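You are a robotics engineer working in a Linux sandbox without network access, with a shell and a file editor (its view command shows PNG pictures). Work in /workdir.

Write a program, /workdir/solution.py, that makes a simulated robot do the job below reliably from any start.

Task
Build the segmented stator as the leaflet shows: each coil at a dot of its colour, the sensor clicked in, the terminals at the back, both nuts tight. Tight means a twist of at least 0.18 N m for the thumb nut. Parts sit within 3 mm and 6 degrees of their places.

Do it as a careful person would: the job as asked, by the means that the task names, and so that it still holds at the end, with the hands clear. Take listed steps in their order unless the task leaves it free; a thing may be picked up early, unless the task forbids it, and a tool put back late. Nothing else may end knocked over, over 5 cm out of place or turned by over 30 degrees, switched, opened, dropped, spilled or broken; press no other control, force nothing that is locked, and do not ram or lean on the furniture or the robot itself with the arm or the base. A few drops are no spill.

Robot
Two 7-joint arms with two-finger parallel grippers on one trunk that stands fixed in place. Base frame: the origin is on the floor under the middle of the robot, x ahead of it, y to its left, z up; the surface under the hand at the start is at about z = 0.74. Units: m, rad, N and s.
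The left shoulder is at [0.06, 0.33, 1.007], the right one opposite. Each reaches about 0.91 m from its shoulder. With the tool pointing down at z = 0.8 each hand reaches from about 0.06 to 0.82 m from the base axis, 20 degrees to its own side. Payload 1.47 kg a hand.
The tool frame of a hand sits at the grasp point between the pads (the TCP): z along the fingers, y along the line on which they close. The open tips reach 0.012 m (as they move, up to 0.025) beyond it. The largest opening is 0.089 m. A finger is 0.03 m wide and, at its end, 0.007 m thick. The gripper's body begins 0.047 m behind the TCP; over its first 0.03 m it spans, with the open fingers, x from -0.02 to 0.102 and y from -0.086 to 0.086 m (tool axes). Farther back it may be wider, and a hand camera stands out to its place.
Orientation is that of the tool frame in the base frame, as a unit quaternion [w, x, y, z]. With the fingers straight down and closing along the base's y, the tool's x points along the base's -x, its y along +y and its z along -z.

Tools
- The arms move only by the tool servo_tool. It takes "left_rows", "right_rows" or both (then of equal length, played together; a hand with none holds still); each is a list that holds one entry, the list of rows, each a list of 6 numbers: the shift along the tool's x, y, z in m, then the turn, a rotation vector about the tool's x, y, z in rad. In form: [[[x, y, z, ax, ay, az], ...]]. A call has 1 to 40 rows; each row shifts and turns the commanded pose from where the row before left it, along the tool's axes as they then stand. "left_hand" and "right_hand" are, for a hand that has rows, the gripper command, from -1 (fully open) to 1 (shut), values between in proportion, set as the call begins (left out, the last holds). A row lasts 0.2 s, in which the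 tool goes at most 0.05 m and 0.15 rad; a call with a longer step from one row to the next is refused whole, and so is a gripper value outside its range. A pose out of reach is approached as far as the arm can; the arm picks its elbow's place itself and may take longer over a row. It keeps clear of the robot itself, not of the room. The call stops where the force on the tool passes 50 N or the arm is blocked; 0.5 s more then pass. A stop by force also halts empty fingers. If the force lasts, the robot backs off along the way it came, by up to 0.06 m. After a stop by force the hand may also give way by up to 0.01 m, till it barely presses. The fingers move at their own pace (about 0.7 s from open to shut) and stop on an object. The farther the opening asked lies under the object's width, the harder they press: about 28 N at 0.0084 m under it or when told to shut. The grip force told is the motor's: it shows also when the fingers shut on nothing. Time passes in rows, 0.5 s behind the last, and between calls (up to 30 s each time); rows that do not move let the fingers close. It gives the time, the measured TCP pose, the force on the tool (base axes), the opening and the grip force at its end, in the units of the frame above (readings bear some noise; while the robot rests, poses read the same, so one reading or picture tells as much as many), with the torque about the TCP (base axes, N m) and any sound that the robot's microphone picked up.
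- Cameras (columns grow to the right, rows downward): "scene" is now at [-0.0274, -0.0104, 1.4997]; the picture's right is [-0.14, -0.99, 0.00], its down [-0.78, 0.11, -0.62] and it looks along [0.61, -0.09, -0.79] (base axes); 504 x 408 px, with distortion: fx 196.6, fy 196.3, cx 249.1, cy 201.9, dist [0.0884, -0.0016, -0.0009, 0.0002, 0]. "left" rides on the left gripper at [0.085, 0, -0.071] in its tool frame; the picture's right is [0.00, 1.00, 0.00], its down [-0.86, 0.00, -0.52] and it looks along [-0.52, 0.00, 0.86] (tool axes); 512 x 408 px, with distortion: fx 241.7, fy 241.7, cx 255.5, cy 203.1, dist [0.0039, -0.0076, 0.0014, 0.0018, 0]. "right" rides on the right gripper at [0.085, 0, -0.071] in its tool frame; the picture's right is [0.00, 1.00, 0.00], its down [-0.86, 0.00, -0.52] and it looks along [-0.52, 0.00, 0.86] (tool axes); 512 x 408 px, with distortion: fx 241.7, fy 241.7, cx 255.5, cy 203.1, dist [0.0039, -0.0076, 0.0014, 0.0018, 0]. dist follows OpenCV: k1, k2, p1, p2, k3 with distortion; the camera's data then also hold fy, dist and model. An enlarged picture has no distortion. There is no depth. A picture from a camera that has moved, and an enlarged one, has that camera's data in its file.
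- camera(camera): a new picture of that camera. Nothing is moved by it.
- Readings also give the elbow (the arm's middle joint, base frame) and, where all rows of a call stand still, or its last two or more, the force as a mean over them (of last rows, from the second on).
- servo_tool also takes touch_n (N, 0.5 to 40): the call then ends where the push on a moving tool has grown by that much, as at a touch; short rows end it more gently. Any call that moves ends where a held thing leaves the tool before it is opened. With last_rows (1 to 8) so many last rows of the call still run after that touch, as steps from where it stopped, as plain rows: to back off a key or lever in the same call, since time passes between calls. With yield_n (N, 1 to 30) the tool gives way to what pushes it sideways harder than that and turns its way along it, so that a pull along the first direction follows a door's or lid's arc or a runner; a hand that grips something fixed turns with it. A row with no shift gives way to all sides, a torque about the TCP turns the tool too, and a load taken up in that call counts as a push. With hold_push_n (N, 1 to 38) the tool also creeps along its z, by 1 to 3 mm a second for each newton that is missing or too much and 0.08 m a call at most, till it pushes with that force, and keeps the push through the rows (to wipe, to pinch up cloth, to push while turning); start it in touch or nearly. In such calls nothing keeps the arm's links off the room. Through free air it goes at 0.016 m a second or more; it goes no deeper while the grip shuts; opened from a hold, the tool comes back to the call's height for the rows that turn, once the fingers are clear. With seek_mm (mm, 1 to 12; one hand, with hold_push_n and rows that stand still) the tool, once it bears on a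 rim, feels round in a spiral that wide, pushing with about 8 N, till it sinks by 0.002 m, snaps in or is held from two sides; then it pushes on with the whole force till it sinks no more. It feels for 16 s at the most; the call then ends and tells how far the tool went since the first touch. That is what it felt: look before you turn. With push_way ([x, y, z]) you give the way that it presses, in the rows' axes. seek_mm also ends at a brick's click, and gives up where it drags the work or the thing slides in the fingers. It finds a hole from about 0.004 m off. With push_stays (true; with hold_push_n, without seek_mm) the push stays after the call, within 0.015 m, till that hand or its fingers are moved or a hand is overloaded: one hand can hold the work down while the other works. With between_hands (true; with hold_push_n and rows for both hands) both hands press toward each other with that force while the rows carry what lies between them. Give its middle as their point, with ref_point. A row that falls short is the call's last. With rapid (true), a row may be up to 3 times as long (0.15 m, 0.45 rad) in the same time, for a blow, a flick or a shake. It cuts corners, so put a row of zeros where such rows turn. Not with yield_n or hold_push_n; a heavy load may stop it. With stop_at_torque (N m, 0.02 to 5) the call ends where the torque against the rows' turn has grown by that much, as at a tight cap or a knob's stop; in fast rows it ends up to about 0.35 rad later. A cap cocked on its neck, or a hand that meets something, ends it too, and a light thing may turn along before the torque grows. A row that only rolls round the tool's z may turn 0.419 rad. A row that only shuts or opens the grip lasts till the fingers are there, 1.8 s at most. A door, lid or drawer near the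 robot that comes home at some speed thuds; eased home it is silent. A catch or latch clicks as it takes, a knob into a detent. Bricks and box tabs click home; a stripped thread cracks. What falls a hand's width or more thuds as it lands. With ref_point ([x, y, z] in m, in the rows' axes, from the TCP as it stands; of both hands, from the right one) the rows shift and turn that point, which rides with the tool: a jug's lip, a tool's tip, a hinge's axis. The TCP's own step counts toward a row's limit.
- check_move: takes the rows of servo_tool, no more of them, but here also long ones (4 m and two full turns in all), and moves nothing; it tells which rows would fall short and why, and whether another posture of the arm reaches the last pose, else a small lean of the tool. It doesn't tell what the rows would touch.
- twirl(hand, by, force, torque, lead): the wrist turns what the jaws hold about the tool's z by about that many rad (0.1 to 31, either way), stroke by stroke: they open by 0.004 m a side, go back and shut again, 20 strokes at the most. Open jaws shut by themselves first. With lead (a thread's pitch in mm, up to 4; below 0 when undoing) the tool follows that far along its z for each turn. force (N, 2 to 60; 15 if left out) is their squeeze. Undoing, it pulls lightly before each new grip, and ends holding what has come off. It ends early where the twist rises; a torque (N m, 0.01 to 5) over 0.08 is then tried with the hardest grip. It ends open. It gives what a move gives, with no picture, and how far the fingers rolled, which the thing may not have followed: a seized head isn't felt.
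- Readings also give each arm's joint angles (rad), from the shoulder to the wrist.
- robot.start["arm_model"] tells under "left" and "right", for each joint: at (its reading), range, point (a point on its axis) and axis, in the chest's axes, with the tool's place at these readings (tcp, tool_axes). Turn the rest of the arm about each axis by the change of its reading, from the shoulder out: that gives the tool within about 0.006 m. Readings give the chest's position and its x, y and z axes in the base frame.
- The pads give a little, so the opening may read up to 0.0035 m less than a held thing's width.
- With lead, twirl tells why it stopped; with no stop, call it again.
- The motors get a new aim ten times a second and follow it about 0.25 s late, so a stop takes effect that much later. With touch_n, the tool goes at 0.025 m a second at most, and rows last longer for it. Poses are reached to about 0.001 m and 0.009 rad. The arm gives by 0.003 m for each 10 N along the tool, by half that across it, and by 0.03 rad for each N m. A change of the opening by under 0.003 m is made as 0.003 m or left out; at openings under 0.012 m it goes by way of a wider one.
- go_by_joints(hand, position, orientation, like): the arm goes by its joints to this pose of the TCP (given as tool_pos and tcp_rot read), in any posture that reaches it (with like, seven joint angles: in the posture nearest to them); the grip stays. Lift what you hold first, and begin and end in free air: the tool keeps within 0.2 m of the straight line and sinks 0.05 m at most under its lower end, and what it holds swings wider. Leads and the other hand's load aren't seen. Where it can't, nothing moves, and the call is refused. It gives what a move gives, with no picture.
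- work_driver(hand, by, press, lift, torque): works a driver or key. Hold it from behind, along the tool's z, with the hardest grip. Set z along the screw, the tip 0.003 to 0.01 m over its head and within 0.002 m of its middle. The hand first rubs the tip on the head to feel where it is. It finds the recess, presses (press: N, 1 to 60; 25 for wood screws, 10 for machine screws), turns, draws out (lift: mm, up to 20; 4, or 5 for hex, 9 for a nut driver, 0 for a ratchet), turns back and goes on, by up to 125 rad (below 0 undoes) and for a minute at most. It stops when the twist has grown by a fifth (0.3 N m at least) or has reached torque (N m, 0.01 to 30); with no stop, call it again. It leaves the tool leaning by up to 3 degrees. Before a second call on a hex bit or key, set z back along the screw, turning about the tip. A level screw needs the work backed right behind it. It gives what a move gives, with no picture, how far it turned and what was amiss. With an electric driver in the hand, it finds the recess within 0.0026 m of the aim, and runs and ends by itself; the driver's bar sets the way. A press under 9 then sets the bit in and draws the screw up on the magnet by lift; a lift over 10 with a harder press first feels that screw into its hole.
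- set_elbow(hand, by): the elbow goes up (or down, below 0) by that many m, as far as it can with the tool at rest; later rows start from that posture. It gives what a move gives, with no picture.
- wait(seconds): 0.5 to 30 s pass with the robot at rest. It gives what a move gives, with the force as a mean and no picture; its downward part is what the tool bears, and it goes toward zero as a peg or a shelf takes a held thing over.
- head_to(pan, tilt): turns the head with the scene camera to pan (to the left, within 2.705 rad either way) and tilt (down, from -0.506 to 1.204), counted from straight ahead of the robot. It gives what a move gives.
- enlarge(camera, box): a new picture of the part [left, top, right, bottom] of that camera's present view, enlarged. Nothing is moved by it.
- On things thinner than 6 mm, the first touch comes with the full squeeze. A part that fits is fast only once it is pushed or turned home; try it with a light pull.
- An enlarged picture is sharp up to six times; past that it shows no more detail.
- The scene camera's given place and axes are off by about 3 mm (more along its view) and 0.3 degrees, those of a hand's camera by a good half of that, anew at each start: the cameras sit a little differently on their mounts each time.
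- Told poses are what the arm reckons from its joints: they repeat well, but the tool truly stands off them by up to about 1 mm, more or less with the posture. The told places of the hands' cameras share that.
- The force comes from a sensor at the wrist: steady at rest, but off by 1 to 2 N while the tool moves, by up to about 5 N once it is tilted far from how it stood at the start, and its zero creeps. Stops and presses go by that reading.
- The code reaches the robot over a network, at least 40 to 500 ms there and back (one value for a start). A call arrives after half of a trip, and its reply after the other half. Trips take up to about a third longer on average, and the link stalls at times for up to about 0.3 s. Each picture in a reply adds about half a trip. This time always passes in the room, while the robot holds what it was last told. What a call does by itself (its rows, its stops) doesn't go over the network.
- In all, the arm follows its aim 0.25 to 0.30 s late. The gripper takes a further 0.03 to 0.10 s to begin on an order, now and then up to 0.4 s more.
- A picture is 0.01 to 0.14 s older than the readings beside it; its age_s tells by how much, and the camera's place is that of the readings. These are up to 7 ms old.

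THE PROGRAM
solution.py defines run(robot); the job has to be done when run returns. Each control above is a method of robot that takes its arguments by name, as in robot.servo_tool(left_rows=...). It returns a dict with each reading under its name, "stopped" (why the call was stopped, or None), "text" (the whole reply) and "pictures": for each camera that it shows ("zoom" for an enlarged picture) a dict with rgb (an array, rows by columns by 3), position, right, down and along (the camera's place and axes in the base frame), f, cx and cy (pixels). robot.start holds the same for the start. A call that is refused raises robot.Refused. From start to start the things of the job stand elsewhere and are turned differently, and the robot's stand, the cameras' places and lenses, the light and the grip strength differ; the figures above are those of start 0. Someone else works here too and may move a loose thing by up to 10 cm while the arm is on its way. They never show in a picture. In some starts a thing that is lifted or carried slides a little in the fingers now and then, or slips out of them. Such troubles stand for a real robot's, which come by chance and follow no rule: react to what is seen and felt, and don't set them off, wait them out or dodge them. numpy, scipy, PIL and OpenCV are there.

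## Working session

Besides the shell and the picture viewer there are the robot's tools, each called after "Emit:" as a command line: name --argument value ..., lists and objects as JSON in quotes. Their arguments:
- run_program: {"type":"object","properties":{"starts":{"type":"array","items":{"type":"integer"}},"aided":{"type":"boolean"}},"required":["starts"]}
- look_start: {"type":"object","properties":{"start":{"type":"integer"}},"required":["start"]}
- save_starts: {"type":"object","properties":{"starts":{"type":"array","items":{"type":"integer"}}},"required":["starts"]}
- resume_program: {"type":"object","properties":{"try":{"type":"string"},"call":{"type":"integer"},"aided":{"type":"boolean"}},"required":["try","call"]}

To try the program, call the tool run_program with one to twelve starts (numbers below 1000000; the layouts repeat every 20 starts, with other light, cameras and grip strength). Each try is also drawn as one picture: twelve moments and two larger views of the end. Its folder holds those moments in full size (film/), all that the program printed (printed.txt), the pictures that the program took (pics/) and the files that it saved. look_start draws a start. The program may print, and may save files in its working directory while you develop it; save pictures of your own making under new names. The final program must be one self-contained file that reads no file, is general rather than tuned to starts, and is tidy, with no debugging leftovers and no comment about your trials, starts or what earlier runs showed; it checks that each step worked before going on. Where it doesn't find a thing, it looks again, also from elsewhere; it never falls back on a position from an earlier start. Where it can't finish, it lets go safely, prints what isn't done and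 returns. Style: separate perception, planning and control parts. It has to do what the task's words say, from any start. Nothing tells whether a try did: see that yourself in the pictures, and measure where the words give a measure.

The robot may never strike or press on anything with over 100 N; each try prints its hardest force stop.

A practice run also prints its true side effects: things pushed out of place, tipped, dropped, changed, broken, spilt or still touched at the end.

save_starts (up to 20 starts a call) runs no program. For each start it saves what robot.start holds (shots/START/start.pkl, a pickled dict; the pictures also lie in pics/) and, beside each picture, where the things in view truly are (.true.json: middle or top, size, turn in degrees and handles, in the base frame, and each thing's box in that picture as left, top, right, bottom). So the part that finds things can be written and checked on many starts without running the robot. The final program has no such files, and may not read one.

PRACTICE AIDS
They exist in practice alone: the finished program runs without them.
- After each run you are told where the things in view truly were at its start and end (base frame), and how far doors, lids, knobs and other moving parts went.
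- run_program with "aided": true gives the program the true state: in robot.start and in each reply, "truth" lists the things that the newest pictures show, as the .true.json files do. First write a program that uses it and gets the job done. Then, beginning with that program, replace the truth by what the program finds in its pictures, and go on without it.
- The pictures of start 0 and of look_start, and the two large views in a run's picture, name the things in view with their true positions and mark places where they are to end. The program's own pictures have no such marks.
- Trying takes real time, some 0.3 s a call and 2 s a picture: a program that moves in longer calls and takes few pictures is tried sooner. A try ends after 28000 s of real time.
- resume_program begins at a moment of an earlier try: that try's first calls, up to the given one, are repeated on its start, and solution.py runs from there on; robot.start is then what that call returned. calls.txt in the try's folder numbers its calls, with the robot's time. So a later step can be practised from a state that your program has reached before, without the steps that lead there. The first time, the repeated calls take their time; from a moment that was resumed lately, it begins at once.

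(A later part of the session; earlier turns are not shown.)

View /workdir/my/rights.png

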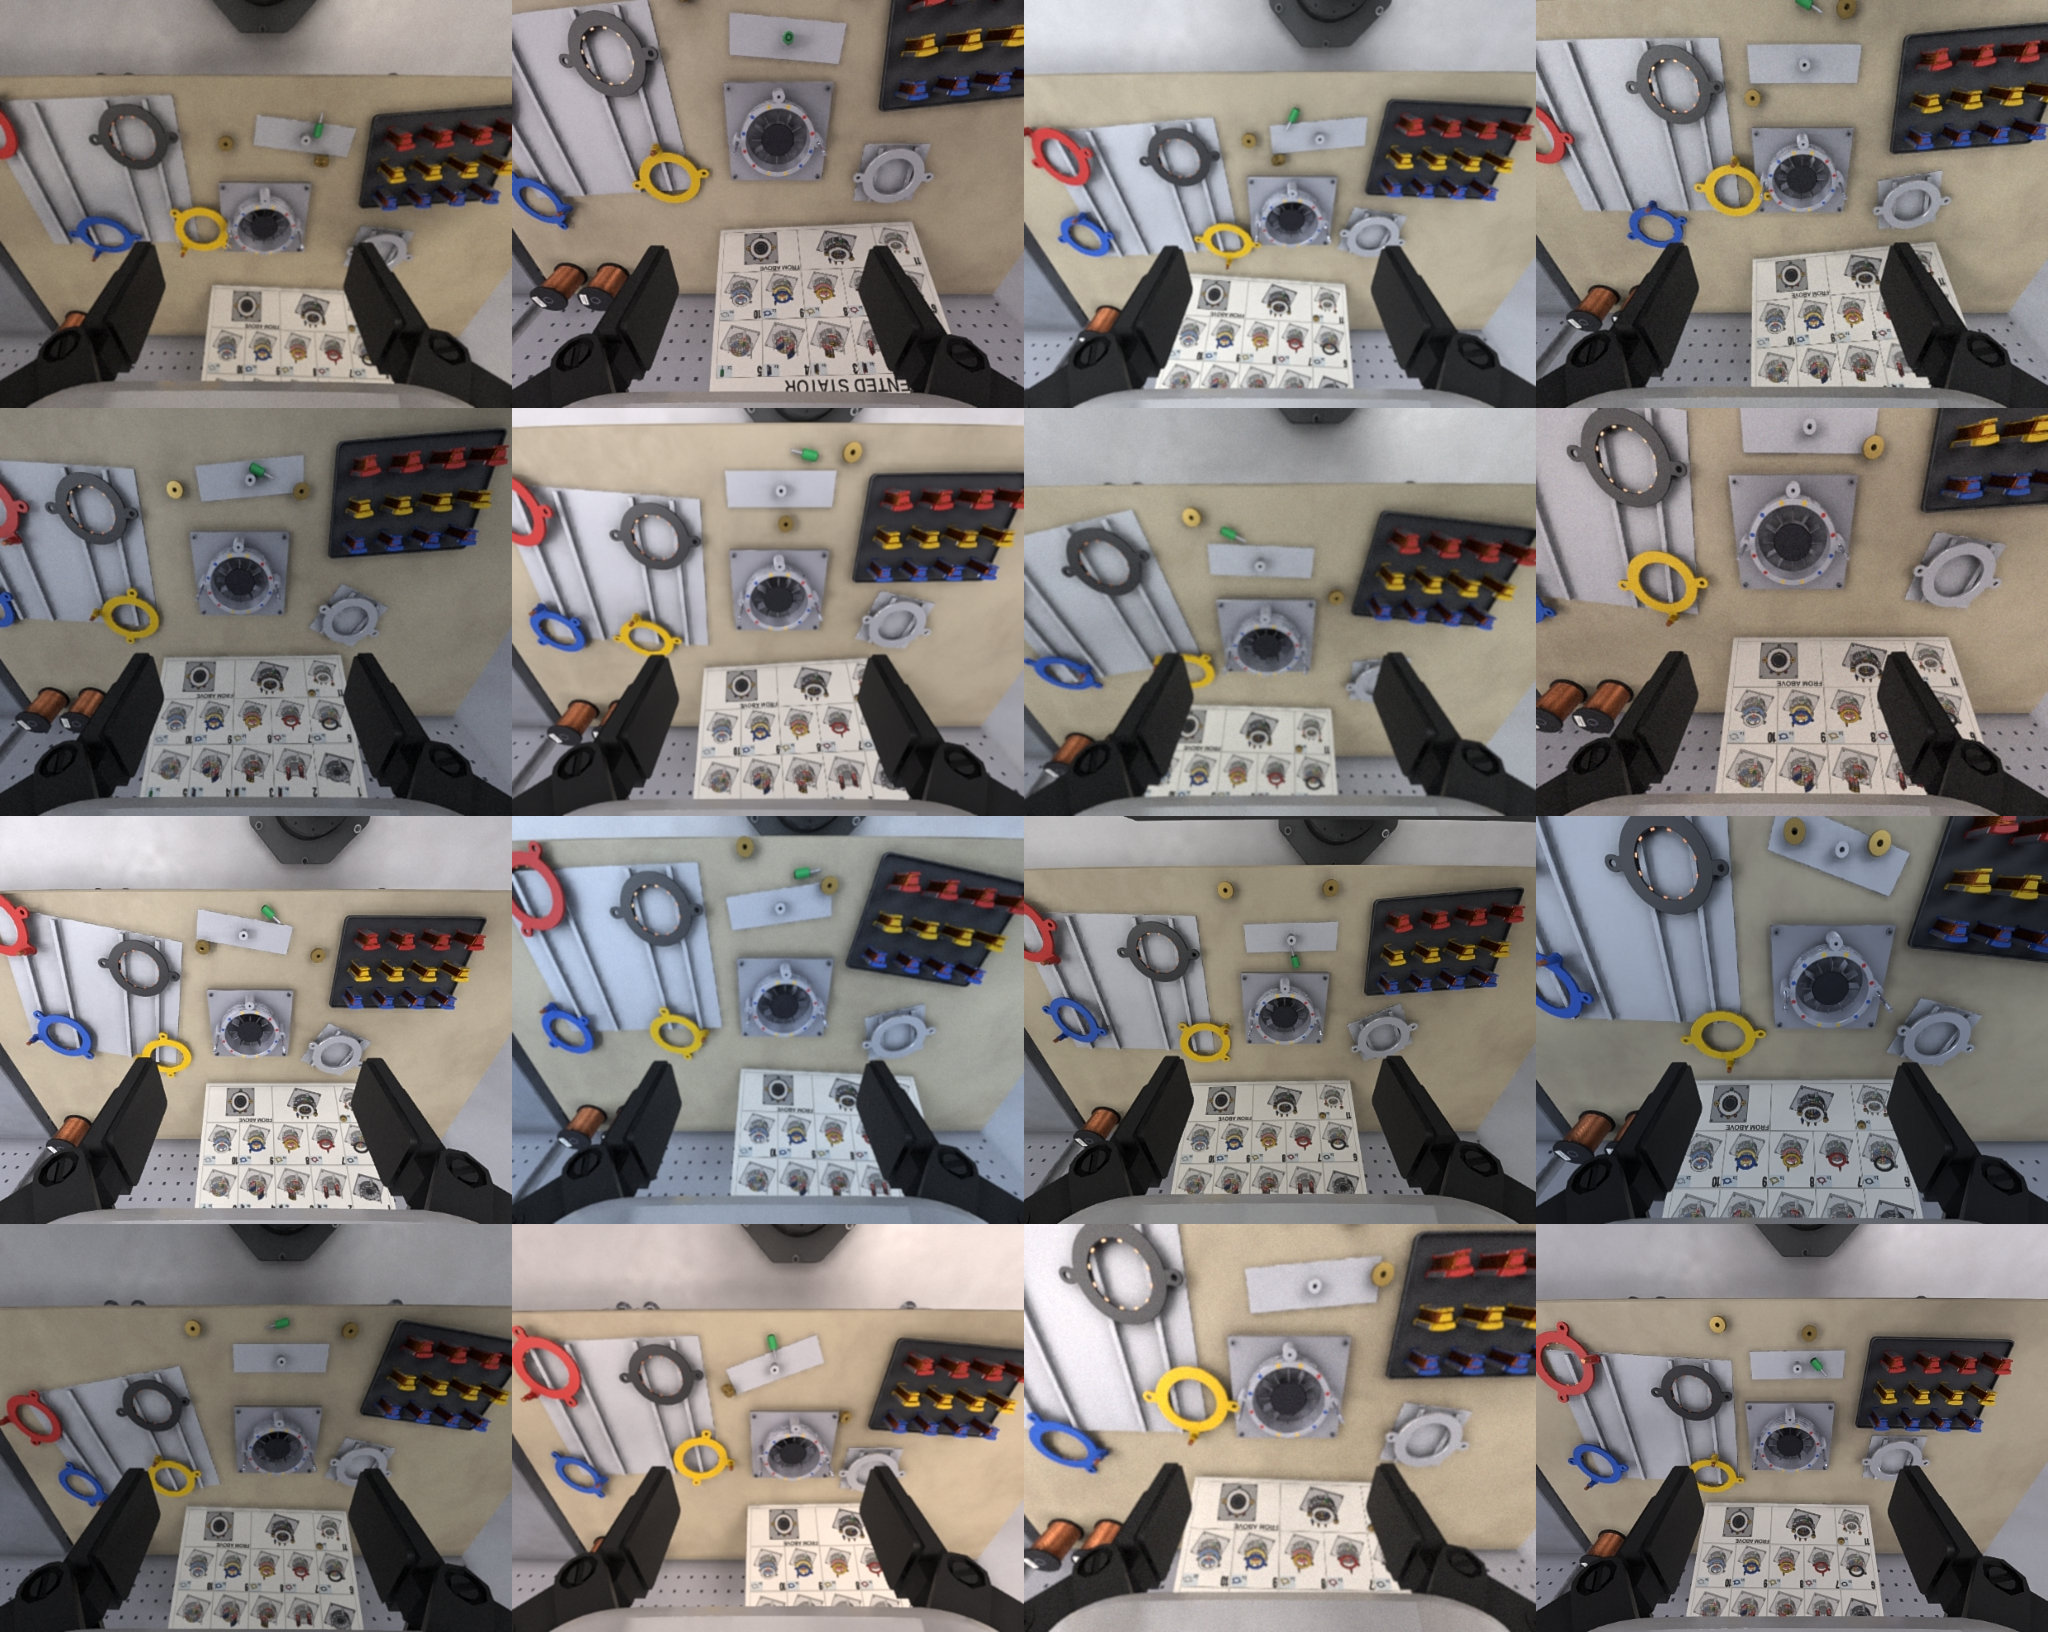

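```bash
cd /workdir; cat > base0.py <<'EOF'
import numpy as np, cv2, pickle, os
from scipy.spatial.transform import Rotation as Rot
np.set_printoptions(precision=4, suppress=True, linewidth=160)
def quat2R(q): return Rot.from_quat([q[1],q[2],q[3],q[0]]).as_matrix()
def down(yaw=0., pitch=0.):
    return Rot.from_euler('z',yaw).as_matrix() @ np.diag([-1.,1,-1]) @ Rot.from_euler('y',pitch).as_matrix()
class A:
    def __init__(s, robot):
        s.r=robot; s.last=robot.start; s.n=0
    def pose(s,h): return np.array(s.last[h+'_tool_pos']), quat2R(s.last[h+'_tcp_rot'])
    def rows(s,h,p,R,step=0.04,rs=0.13):
        p0,R0=s.pose(h)
        rv=Rot.from_matrix(R0.T@R).as_rotvec()
        n=int(max(1,np.ceil(np.linalg.norm(p-p0)/step),np.ceil(np.linalg.norm(rv)/rs)))
        rows=[];Rc=R0
        for i in range(n):
            rows.append(list(Rc.T@(p-p0)/n)+list(rv/n)); Rc=Rc@Rot.from_rotvec(rv/n).as_matrix()
        return [[float(x) for x in r] for r in rows]
    def go(s,h,p,R,grip=None,step=0.04,**kw):
        p=np.array(p,float)
        a={h+'_rows':[s.rows(h,p,R,step)]}
        if grip is not None: a[h+'_hand']=grip
        s.last=s.r.servo_tool(**a,**kw)
        pp,RR=s.pose(h)
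        print('go',h,p,'err',pp-p,Rot.from_matrix(R.T@RR).magnitude().round(4),s.last['stopped'],s.last['clock'],list(s.last['pictures']), s.last[h+'_joint angles'])
        return s.last
    def look(s,h,target,dist,yaw=0.,pitch=0.,**kw):
        R=down(yaw,pitch)
        al=R@np.array([-0.517,0,0.856]); cam=np.array(target)-al*dist
        return s.go(h,cam-R@np.array([0.085,0,-0.071]),R,**kw)
    def zoom(s,c,box,name):
        r=s.r.enlarge(camera=c,box=box); p=r['pictures']['zoom']
        print(name,p['rgb'].shape,{k:v for k,v in p.items() if k!='rgb'})
        cv2.imwrite(name+'.png',p['rgb'][...,::-1]); pickle.dump(p,open(name+'.pkl','wb'))
        return p
EOF
cat base0.py > solution.py; cat >> solution.py <<'EOF'
def run(robot):
    a=A(robot)
    print(os.getcwd(), os.path.exists('/workdir/base0.py'))
    print([t['name'] for t in robot.start.get('truth',[])])
    r=a.go('right',[0.35,-0.35,1.08],down())
    print(r['text'])
    a.zoom('scene',[175,100,265,180],'leaf_scene')
    r=a.look('right',[0.82,0.03,0.85],0.3,0,0.5)
    a.zoom('right',[0,0,512,408],'leaf_full')
    a.zoom('right',[128,100,384,304],'leaf_2')
    r=a.look('right',[0.65,0.0,0.78],0.25,0,-0.3)
    print(r.get('truth'))
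    a.zoom('right',[156,123,356,283],'housing')
    r=a.look('right',[0.45,0.0,0.75],0.22,0,-0.3)
    print(r.get('truth'))
    a.zoom('right',[106,83,406,323],'nuts')
    r=a.look('left',[0.49,0.2,0.77],0.25,0,0)
    a.zoom('left',[156,123,356,283],'coils')
EOF
```

```text
(no output)
```

Emit:
run_program --starts '[0]' --aided true

```text
start 0: the program crashed; ended at 3 s after 1 calls; force stops 0; side effects: none; picture: runs/003_start0/film.png
truly, at the start (base frame, m): red coil segment middle [0.438, 0.334, 0.77], turned 0.0 degrees; red coil segment middle [0.437, 0.276, 0.77], turned 3.0 degrees; yellow coil segment middle [0.494, 0.333, 0.77], turned -3.0 degrees; yellow coil segment middle [0.493, 0.275, 0.77], turned 0.0 degrees; blue coil segment middle [0.55, 0.333, 0.77], turned -6.0 degrees; blue coil segment middle [0.549, 0.275, 0.77], turned -3.0 degrees; red coil segment middle [0.437, 0.218, 0.77], turned 6.0 degrees; red coil segment middle [0.437, 0.16, 0.77], turned 9.0 degrees; yellow coil segment middle [0.493, 0.217, 0.77], turned 3.0 degrees; yellow coil segment middle [0.493, 0.159, 0.77], turned 6.0 degrees; blue coil segment middle [0.549, 0.217, 0.77], turned 0.0 degrees; blue coil segment middle [0.549, 0.159, 0.77], turned 3.0 degrees; black bus ring middle [0.514, -0.223, 0.756], turned -85.0 degrees; red bus ring middle [0.494, -0.413, 0.768], turned -129.0 degrees; yellow bus ring middle [0.682, -0.207, 0.768], turned -85.0 degrees; blue bus ring middle [0.726, -0.485, 0.762], turned 95.0 degrees
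truly, at the end (base frame, m): red coil segment middle [0.438, 0.334, 0.77], turned 0.0 degrees; red coil segment middle [0.437, 0.276, 0.77], turned 3.0 degrees; yellow coil segment middle [0.494, 0.333, 0.77], turned -3.0 degrees; yellow coil segment middle [0.493, 0.275, 0.77], turned 0.0 degrees; blue coil segment middle [0.55, 0.333, 0.77], turned -6.0 degrees; blue coil segment middle [0.549, 0.275, 0.77], turned -3.0 degrees; red coil segment middle [0.437, 0.218, 0.77], turned 6.0 degrees; red coil segment middle [0.437, 0.16, 0.77], turned 9.0 degrees; yellow coil segment middle [0.493, 0.217, 0.77], turned 3.0 degrees; yellow coil segment middle [0.493, 0.159, 0.77], turned 6.0 degrees; blue coil segment middle [0.549, 0.217, 0.77], turned 0.0 degrees; blue coil segment middle [0.549, 0.159, 0.77], turned 3.0 degrees; black bus ring middle [0.514, -0.223, 0.756], turned -85.0 degrees; red bus ring middle [0.494, -0.413, 0.768], turned -129.0 degrees; yellow bus ring middle [0.682, -0.207, 0.768], turned -85.0 degrees; blue bus ring middle [0.726, -0.485, 0.762], turned 95.0 degrees
/workdir/runs/003_start0 True
['red coil segment', 'red coil segment', 'yellow coil segment', 'yellow coil segment', 'blue coil segment', 'blue coil segment', 'red coil segment', 'red coil segment', 'yellow coil segment', 'yellow coil segment', 'blue coil segment', 'blue coil segment', 'black bus ring', 'red bus ring', 'yellow bus ring', 'blue bus ring']
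Traceback (most recent call last):
  File "solution.py", line 40, in run
    r=a.go('right',[0.35,-0.35,1.08],down())
  File "solution.py", line 25, in go
    print('go',h,p,'err',pp-p,Rot.from_matrix(R.T@RR).magnitude().round(4),s.last['stopped'],s.last['clock'],list(s.last['pictures']), s.last[h+'_joint angles'])
                              ^^^^^^^^^^^^^^^^^^^^^^^^^^^^^^^^^^^^^^^^^
AttributeError: 'float' object has no attribute 'round'
```

```bash
cd /workdir; sed -i 's/Rot.from_matrix(R.T@RR).magnitude().round(4)/round(Rot.from_matrix(R.T@RR).magnitude(),4)/' base0.py solution.py; sed -i "/print(r.get('truth'))/d" solution.py
```

```text
(no output)
```

Emit:
run_program --starts '[0]' --aided true

```text
start 0: the program ran to its end; ended at 16 s after 11 calls; force stops 0; side effects: none; picture: runs/004_start0/film.png
truly, at the start (base frame, m): red coil segment middle [0.438, 0.334, 0.77], turned 0.0 degrees; red coil segment middle [0.437, 0.276, 0.77], turned 3.0 degrees; yellow coil segment middle [0.494, 0.333, 0.77], turned -3.0 degrees; yellow coil segment middle [0.493, 0.275, 0.77], turned 0.0 degrees; blue coil segment middle [0.55, 0.333, 0.77], turned -6.0 degrees; blue coil segment middle [0.549, 0.275, 0.77], turned -3.0 degrees; red coil segment middle [0.437, 0.218, 0.77], turned 6.0 degrees; red coil segment middle [0.437, 0.16, 0.77], turned 9.0 degrees; yellow coil segment middle [0.493, 0.217, 0.77], turned 3.0 degrees; yellow coil segment middle [0.493, 0.159, 0.77], turned 6.0 degrees; blue coil segment middle [0.549, 0.217, 0.77], turned 0.0 degrees; blue coil segment middle [0.549, 0.159, 0.77], turned 3.0 degrees; black bus ring middle [0.514, -0.223, 0.756], turned -85.0 degrees; red bus ring middle [0.494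, -0.413, 0.768], turned -129.0 degrees; yellow bus ring middle [0.682, -0.207, 0.768], turned -85.0 degrees; blue bus ring middle [0.726, -0.485, 0.762], turned 95.0 degrees
truly, at the end (base frame, m): red coil segment middle [0.438, 0.334, 0.77], turned 0.0 degrees; red coil segment middle [0.437, 0.276, 0.77], turned 3.0 degrees; yellow coil segment middle [0.494, 0.333, 0.77], turned -3.0 degrees; yellow coil segment middle [0.493, 0.275, 0.77], turned 0.0 degrees; blue coil segment middle [0.55, 0.333, 0.77], turned -6.0 degrees; blue coil segment middle [0.549, 0.275, 0.77], turned -3.0 degrees; red coil segment middle [0.437, 0.218, 0.77], turned 6.0 degrees; red coil segment middle [0.437, 0.16, 0.77], turned 9.0 degrees; yellow coil segment middle [0.493, 0.217, 0.77], turned 3.0 degrees; yellow coil segment middle [0.493, 0.159, 0.77], turned 6.0 degrees; blue coil segment middle [0.549, 0.217, 0.77], turned 0.0 degrees; blue coil segment middle [0.549, 0.159, 0.77], turned 3.0 degrees; black bus ring middle [0.514, -0.223, 0.756], turned -85.0 degrees; red bus ring middle [0.494, -0.413, 0.768], turned -129.0 degrees; yellow bus ring middle [0.682, -0.207, 0.768], turned -85.0 degrees; blue bus ring middle [0.726, -0.485, 0.762], turned 95.0 degrees
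rist_force: [-0.2, 0.0, 0.0]
right_ft_torque: [-0.01, -0.03, -0.01]
right_width: 0.0888
right_finger_force: 0.0
right_joint angles: [0.581, -0.73, -0.426, 2.269, -0.279, 1.557, -2.883]
right_elbow: [-0.0611, -0.4358, 1.2571]
right joints allow a turn about the tool's z of: [6.283, -1.396]
chest position: [-0.0001, -0.0001, 1.007]
chest axes: [[1.0, 0.0, 0.0], [0.0, 1.0, 0.0], [0.0, 0.0, 1.0]]
head pan, tilt: [-0.14, 0.904]
leaf_scene (408, 504, 3) {'position': array([-0.0274, -0.0104,  1.4997]), 'right': array([-0.1387, -0.9903,  0.    ]), 'down': array([-0.7783,  0.109 , -0.6184]), 'along': array([ 0.6124, -0.0858, -0.7859]), 'f': 1028.7, 'cx': 401.7, 'cy': 521.2, 'age_s': 0.033}
go right [0.8476 0.03   1.0467] err [-0.2356 -0.1793  0.0153] 0.2372 None 6.4 [] [0.351, 0.908, -0.332, 0.386, 0.34, 2.122, -2.894]
leaf_full (410, 512, 3) {'position': array([ 0.5485, -0.1503,  1.1521]), 'right': array([-0.0008,  1.    ,  0.0038]), 'down': array([ 0.9615, -0.0003,  0.2748]), 'along': array([ 0.2748,  0.0039, -0.9615]), 'f': 236.2, 'cx': 257.4, 'cy': 205.0, 'age_s': 0.044}
leaf_2 (410, 512, 3) {'position': array([ 0.5485, -0.1503,  1.1522]), 'right': array([-0.0007,  1.    ,  0.0037]), 'down': array([ 0.9614, -0.0004,  0.275 ]), 'along': array([ 0.275 ,  0.0038, -0.9614]), 'f': 482.8, 'cx': 255.8, 'cy': 207.5, 'age_s': 0.036}
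go right [0.5655 0.     0.9035] err [-0.0001 -0.0014 -0.    ] 0.003 None 10.4 [] [0.88, 0.356, -0.283, 1.868, -0.124, 0.689, -2.429]
housing (410, 512, 3) {'position': array([ 0.4635, -0.0018,  0.9454]), 'right': array([0.0028, 1.    , 0.0003]), 'down': array([ 0.6644, -0.0021,  0.7474]), 'along': array([ 0.7474, -0.0018, -0.6644]), 'f': 618.2, 'cx': 255.3, 'cy': 205.3, 'age_s': 0.049}
go right [0.3879 0.     0.8536] err [-0.0004 -0.001   0.0001] 0.0039 None 12.6 [] [1.073, 0.052, -0.229, 2.403, -0.44, 0.524, -1.93]
nuts (410, 512, 3) {'position': array([ 0.2855, -0.0013,  0.8952]), 'right': array([0.0031, 1.    , 0.    ]), 'down': array([ 0.6641, -0.0021,  0.7476]), 'along': array([ 0.7476, -0.0023, -0.6641]), 'f': 411.3, 'cx': 256.1, 'cy': 205.6, 'age_s': 0.028}
go left [0.4458 0.2    0.913 ] err [ 0.001   0.0002 -0.0003] 0.0057 None 15.1 [] [1.81, -0.719, -1.314, 2.299, -0.757, 1.19, -2.225]
coils (410, 512, 3) {'position': array([0.3612, 0.1999, 0.9834]), 'right': array([0.0015, 1.    , 0.0013]), 'down': array([ 0.8562, -0.002 ,  0.5167]), 'along': array([ 0.5167,  0.0003, -0.8562]), 'f': 618.2, 'cx': 255.3, 'cy': 205.3, 'age_s': 0.028}
```

```bash
cd /workdir/runs/004_start0; ls . pics; cat calls.txt | cut -c1-200; python3 -c "
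import cv2,numpy as np
ims=[cv2.resize(cv2.imread(n+'.png'),(768,615),interpolation=cv2.INTER_CUBIC) for n in ('leaf_scene','housing','nuts','coils')]
cv2.imwrite('/workdir/my/a.png',np.vstack([np.hstack(ims[:2]),np.hstack(ims[2:])]))"
```

```text
.:
calls.txt
coils.pkl
coils.png
film
film.png
housing.pkl
housing.png
leaf_2.pkl
leaf_2.png
leaf_full.pkl
leaf_full.png
leaf_scene.pkl
leaf_scene.png
nuts.pkl
nuts.png
pics
printed.txt
solution.py

pics:
000_left.json
000_left.png
000_right.json
000_right.png
000_scene.json
000_scene.png
002_zoom.json
002_zoom.png
005_zoom.json
005_zoom.png
006_zoom.json
006_zoom.png
008_zoom.json
008_zoom.png
011_zoom.json
011_zoom.png
013_zoom.json
013_zoom.png
1 2.9 s servo_tool
2 3.2 s enlarge
3 6.4 s servo_tool
4 6.7 s enlarge
5 7.1 s enlarge
6 10.4 s servo_tool
7 10.7 s enlarge
8 12.6 s servo_tool
9 12.9 s enlarge
10 15.1 s servo_tool
11 15.4 s enlarge
```

View /workdir/my/a.png

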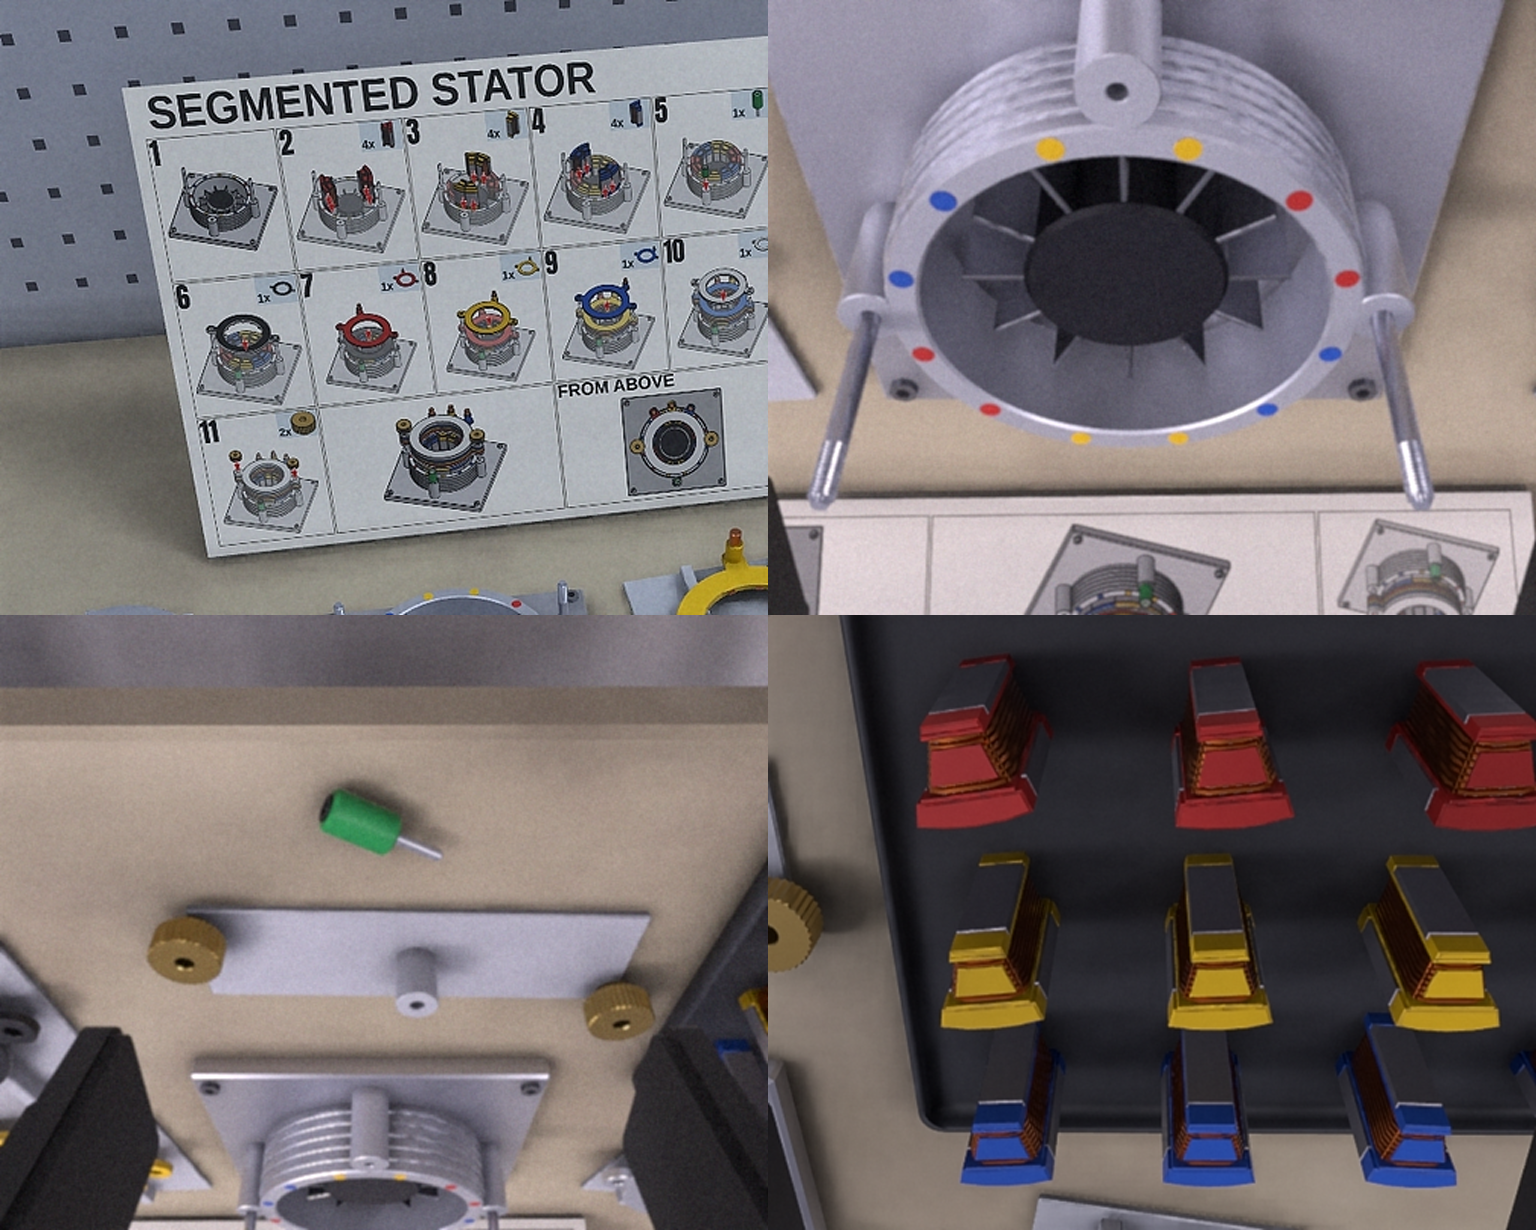

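```bash
cd /workdir; cat base0.py > solution.py; cat >> solution.py <<'EOF'
def project(p,X):
    d=np.array(X)-p['position']
    z=d@p['along']; return np.array([p['cx']+p['f']*(d@p['right'])/z, p['cy']+p['f']*(d@p['down'])/z])
def shot(a,h,name,target,dist,yaw,pitch,half):
    a.look(h,target,dist,yaw,pitch)
    w=241.7*half/dist
    a.zoom(h,[int(255.5-w),int(203-w*0.8),int(255.5+w),int(203+w*0.8)],name)
def run(robot):
    a=A(robot)
    a.go('left',[0.35,0.45,1.08],down())
    r=a.look('right',[0.84,0.0,0.86],0.25,0,-0.45)
    a.zoom('right',[0,0,512,408],'leaf_full')
    a.zoom('right',[60,20,260,180],'leaf_a')
    a.zoom('right',[160,20,360,180],'leaf_b')
    H=[0.63,0.0,0.78]
    shot(a,'right','h0',H,0.25,0,0.0,0.085)
    shot(a,'right','h1',H,0.25,0,0.45,0.085)
    shot(a,'right','h2',H,0.25,1.57,0.0,0.085)
    shot(a,'right','h3',H,0.25,1.57,-0.5,0.085)
    shot(a,'right','h4',H,0.25,0.8,0.3,0.085)
    shot(a,'right','h5',H,0.25,-0.8,0.0,0.085)
    for n,t in (('k',[0.514,-0.223,0.758]),('r',[0.494,-0.413,0.758]),('y',[0.67,-0.207,0.758])):
        shot(a,'right',n+'0',t,0.25,0,0.45 if n!='y' else 0.3,0.095)
        shot(a,'right',n+'1',t,0.25,0,-0.3,0.095)
    shot(a,'right','s0',[0.40,-0.03,0.745],0.2,0,0.5,0.04)
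    shot(a,'right','s1',[0.40,-0.03,0.745],0.2,1.2,-0.2,0.04)
    shot(a,'right','n0',[0.46,-0.1,0.745],0.2,0,0.5,0.04)
    shot(a,'right','n1',[0.46,-0.1,0.745],0.2,1.2,-0.3,0.04)
    a.go('right',[0.35,-0.35,1.08],down())
    C=[0.493,0.217,0.796]
    shot(a,'left','c0',C,0.17,0,0.543,0.03)
    shot(a,'left','c1',C,0.17,0,0.0,0.04)
    shot(a,'left','c2',[0.437,0.334,0.77],0.2,-1.57,-0.4,0.045)
    shot(a,'left','c3',[0.437,0.334,0.77],0.2,0,-0.4,0.045)
    shot(a,'left','g0',[0.66,0.2,0.758],0.25,0,0.3,0.095)
    shot(a,'left','g1',[0.66,0.2,0.758],0.25,-1.0,-0.3,0.095)
EOF
sed -i "s/print(name,p\['rgb'\].shape.*/pass/" solution.py base0.py
```

```text
(no output)
```

Emit:
run_program --starts '[0]'

```text
start 0: the program ran to its end; ended at 73 s after 50 calls; force stops 0; side effects: none; picture: runs/005_start0/film.png
truly, at the start (base frame, m): red coil segment middle [0.438, 0.334, 0.77], turned 0.0 degrees; red coil segment middle [0.437, 0.276, 0.77], turned 3.0 degrees; yellow coil segment middle [0.494, 0.333, 0.77], turned -3.0 degrees; yellow coil segment middle [0.493, 0.275, 0.77], turned 0.0 degrees; blue coil segment middle [0.55, 0.333, 0.77], turned -6.0 degrees; blue coil segment middle [0.549, 0.275, 0.77], turned -3.0 degrees; red coil segment middle [0.437, 0.218, 0.77], turned 6.0 degrees; red coil segment middle [0.437, 0.16, 0.77], turned 9.0 degrees; yellow coil segment middle [0.493, 0.217, 0.77], turned 3.0 degrees; yellow coil segment middle [0.493, 0.159, 0.77], turned 6.0 degrees; blue coil segment middle [0.549, 0.217, 0.77], turned 0.0 degrees; blue coil segment middle [0.549, 0.159, 0.77], turned 3.0 degrees; black bus ring middle [0.514, -0.223, 0.756], turned -85.0 degrees; red bus ring middle [0.494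, -0.413, 0.768], turned -129.0 degrees; yellow bus ring middle [0.682, -0.207, 0.768], turned -85.0 degrees; blue bus ring middle [0.726, -0.485, 0.762], turned 95.0 degrees
truly, at the end (base frame, m): red coil segment middle [0.438, 0.334, 0.77], turned 0.0 degrees; red coil segment middle [0.437, 0.276, 0.77], turned 3.0 degrees; yellow coil segment middle [0.494, 0.333, 0.77], turned -3.0 degrees; yellow coil segment middle [0.493, 0.275, 0.77], turned 0.0 degrees; blue coil segment middle [0.55, 0.333, 0.77], turned -6.0 degrees; blue coil segment middle [0.549, 0.275, 0.77], turned -3.0 degrees; red coil segment middle [0.437, 0.218, 0.77], turned 6.0 degrees; red coil segment middle [0.437, 0.16, 0.77], turned 9.0 degrees; yellow coil segment middle [0.493, 0.217, 0.77], turned 3.0 degrees; yellow coil segment middle [0.493, 0.159, 0.77], turned 6.0 degrees; blue coil segment middle [0.549, 0.217, 0.77], turned 0.0 degrees; blue coil segment middle [0.549, 0.159, 0.77], turned 3.0 degrees; black bus ring middle [0.514, -0.223, 0.756], turned -85.0 degrees; red bus ring middle [0.494, -0.413, 0.768], turned -129.0 degrees; yellow bus ring middle [0.682, -0.207, 0.768], turned -85.0 degrees; blue bus ring middle [0.726, -0.485, 0.762], turned 95.0 degrees
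None 15.1 [] [-0.045, 1.415, 1.862, 0.955, -1.545, 1.988, -3.063]
go right [0.5992 0.0317 0.923 ] err [-0.0007  0.0002  0.0005] 0.0007 None 19.1 [] [-0.04, 1.45, 1.888, 1.133, -1.595, 1.908, -1.234]
go right [ 0.5364 -0.223   0.906 ] err [0.0001 0.0007 0.0002] 0.005 None 22.0 [] [-0.593, 1.641, 2.03, 1.426, -1.297, 2.292, -2.126]
go right [ 0.4295 -0.223   0.8815] err [ 0.0008 -0.0005  0.0003] 0.0046 None 25.3 [] [-1.246, 1.726, 1.96, 2.602, -1.616, 1.829, -1.866]
go right [ 0.5164 -0.413   0.906 ] err [-0.0011 -0.0003 -0.0006] 0.0045 None 28.5 [] [-1.037, 1.515, 1.895, 1.545, -1.229, 2.272, -2.468]
go right [ 0.4095 -0.413   0.8815] err [-0.0003  0.0004  0.0006] 0.0052 None 31.0 [] [-1.951, 1.791, 1.946, 2.691, -1.531, 1.702, -2.456]
go right [ 0.67   -0.207   0.9077] err [ 0.0009 -0.0021 -0.0001] 0.0046 None 35.0 [] [-0.162, 1.307, 1.543, 0.607, -1.253, 2.039, -2.632]
go right [ 0.5855 -0.207   0.8815] err [ 0.0001  0.0004 -0.0002] 0.007 None 37.5 [] [-1.012, 1.363, 1.728, 2.082, -1.58, 1.459, -2.037]
go right [ 0.4319 -0.03    0.8418] err [ 0.0009 -0.0001 -0.0009] 0.0045 None 40.4 [] [-0.417, 1.438, 1.609, 1.642, -0.955, 1.758, -1.857]
go right [ 0.3863 -0.0654  0.8395] err [-0.0007  0.0003  0.0004] 0.0036 None 43.9 [] [-0.881, 1.588, 1.758, 2.436, -1.515, 1.517, -2.78]
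go right [ 0.4919 -0.1     0.8418] err [-0.0001  0.     -0.0002] 0.005 None 47.3 [] [-0.496, 1.436, 1.611, 1.524, -0.993, 1.862, -2.035]
go right [ 0.4429 -0.144   0.8353] err [-0.0003  0.0029  0.0028] 0.0061 None 51.6 [] [-1.164, 1.663, 1.728, 2.442, -1.532, 1.443, -3.061]
go right [ 0.35 -0.35  1.08] err [-0.0008 -0.0014 -0.0021] 0.0082 None 55.9 [] [-1.614, 1.286, 2.435, 2.194, -0.77, 2.014, -2.244]
go left [0.529  0.217  0.8613] err [0.0008 0.0003 0.0006] 0.0028 None 58.7 [] [2.522, -1.087, -1.852, 1.461, -0.693, 1.791, -2.416]
go left [0.4901 0.217  0.8705] err [-0.0002  0.0003 -0.0005] 0.0066 None 61.1 [] [1.979, -0.895, -1.52, 2.208, -0.981, 1.218, -2.183]
go left [0.437  0.39   0.8551] err [ 0.024  -0.0805  0.0074] 0.7446 None 64.2 [] [1.731, -2.025, -1.171, 2.391, -1.538, 1.939, -3.065]
go left [0.381  0.334  0.8551] err [ 0.0001 -0.0009  0.001 ] 0.0065 None 66.9 [] [1.131, -1.637, -1.279, 2.929, -1.621, 1.459, -2.217]
go left [0.66   0.2    0.9077] err [-0.0008 -0.0002 -0.0007] 0.0078 None 69.9 [] [2.901, -1.288, -1.621, 0.759, -1.168, 2.0, -2.56]
go left [0.6143 0.2711 0.8815] err [ 0.0114 -0.0172  0.0056] 0.278 None 72.7 [] [2.236, -1.653, -1.227, 1.749, -1.55, 1.758, -3.06]
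```

```bash
cd /workdir; cat > mont.py <<'EOF'
import sys,cv2,numpy as np
# usage: mont.py out cols width files...
out,cols,w=sys.argv[1],int(sys.argv[2]),int(sys.argv[3])
ims=[]
for f in sys.argv[4:]:
    im=cv2.imread(f); im=cv2.resize(im,(w,int(w*0.8)),interpolation=cv2.INTER_CUBIC if w>im.shape[1] else cv2.INTER_AREA)
    cv2.putText(im,f.split('/')[-1][:-4],(4,14),0,0.5,(0,255,0),1); ims.append(im)
while len(ims)%cols: ims.append(ims[0]*0)
cv2.imwrite(out,np.vstack([np.hstack(ims[i:i+cols]) for i in range(0,len(ims),cols)]))
EOF
cd runs/005_start0; python3 ../../mont.py /workdir/my/a.png 3 640 leaf_full.png leaf_a.png leaf_b.png h0.png h1.png h2.png h3.png h4.png h5.png;  python3 ../../mont.py /workdir/my/b.png 4 512 k0.png k1.png r0.png r1.png y0.png y1.png g0.png g1.png s0.png s1.png n0.png n1.png c0.png c1.png c2.png c3.png; head -8 printed.txt
```

```text
go left [0.35 0.45 1.08] err [-0.0003  0.0004 -0.0009] 0.0049 None 1.3 [] [1.175, -1.194, -0.77, 2.143, -0.764, 1.939, -2.646]
go right [0.738  0.     0.9695] err [0.     0.0006 0.001 ] 0.004 None 4.2 [] [0.63, 0.763, -0.206, 1.096, -0.096, 0.901, -2.588]
go right [0.5857 0.     0.923 ] err [ 0.0003 -0.0009 -0.0001] 0.0102 None 7.2 [] [0.641, 0.545, -0.112, 1.428, 0.066, 1.162, -2.62]
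go right [0.6524 0.     0.928 ] err [-0.0323  0.0007 -0.0035] 0.2194 None 9.2 [] [0.497, 1.145, -0.049, 0.36, 0.155, 1.841, -2.641]
go right [ 0.63   -0.0442  0.923 ] err [-0.0048  0.0201  0.0013] 0.7234 None 12.2 [] [-0.023, 1.386, 1.819, 0.918, -1.511, 1.979, -3.058]
go right [ 0.6299 -0.1074  0.8843] err [-0.0058  0.0805  0.0376] 0.8932 None 13.7 [] [-0.065, 1.4, 1.826, 0.976, -1.501, 1.962, -3.06]
go right [ 0.63   -0.      0.9297] err [-0.0048 -0.027  -0.008 ] 0.2227 None 15.1 [] [-0.045, 1.415, 1.862, 0.955, -1.545, 1.988, -3.063]
go right [0.5992 0.0317 0.923 ] err [-0.0007  0.0002  0.0005] 0.0007 None 19.1 [] [-0.04, 1.45, 1.888, 1.133, -1.595, 1.908, -1.234]
```

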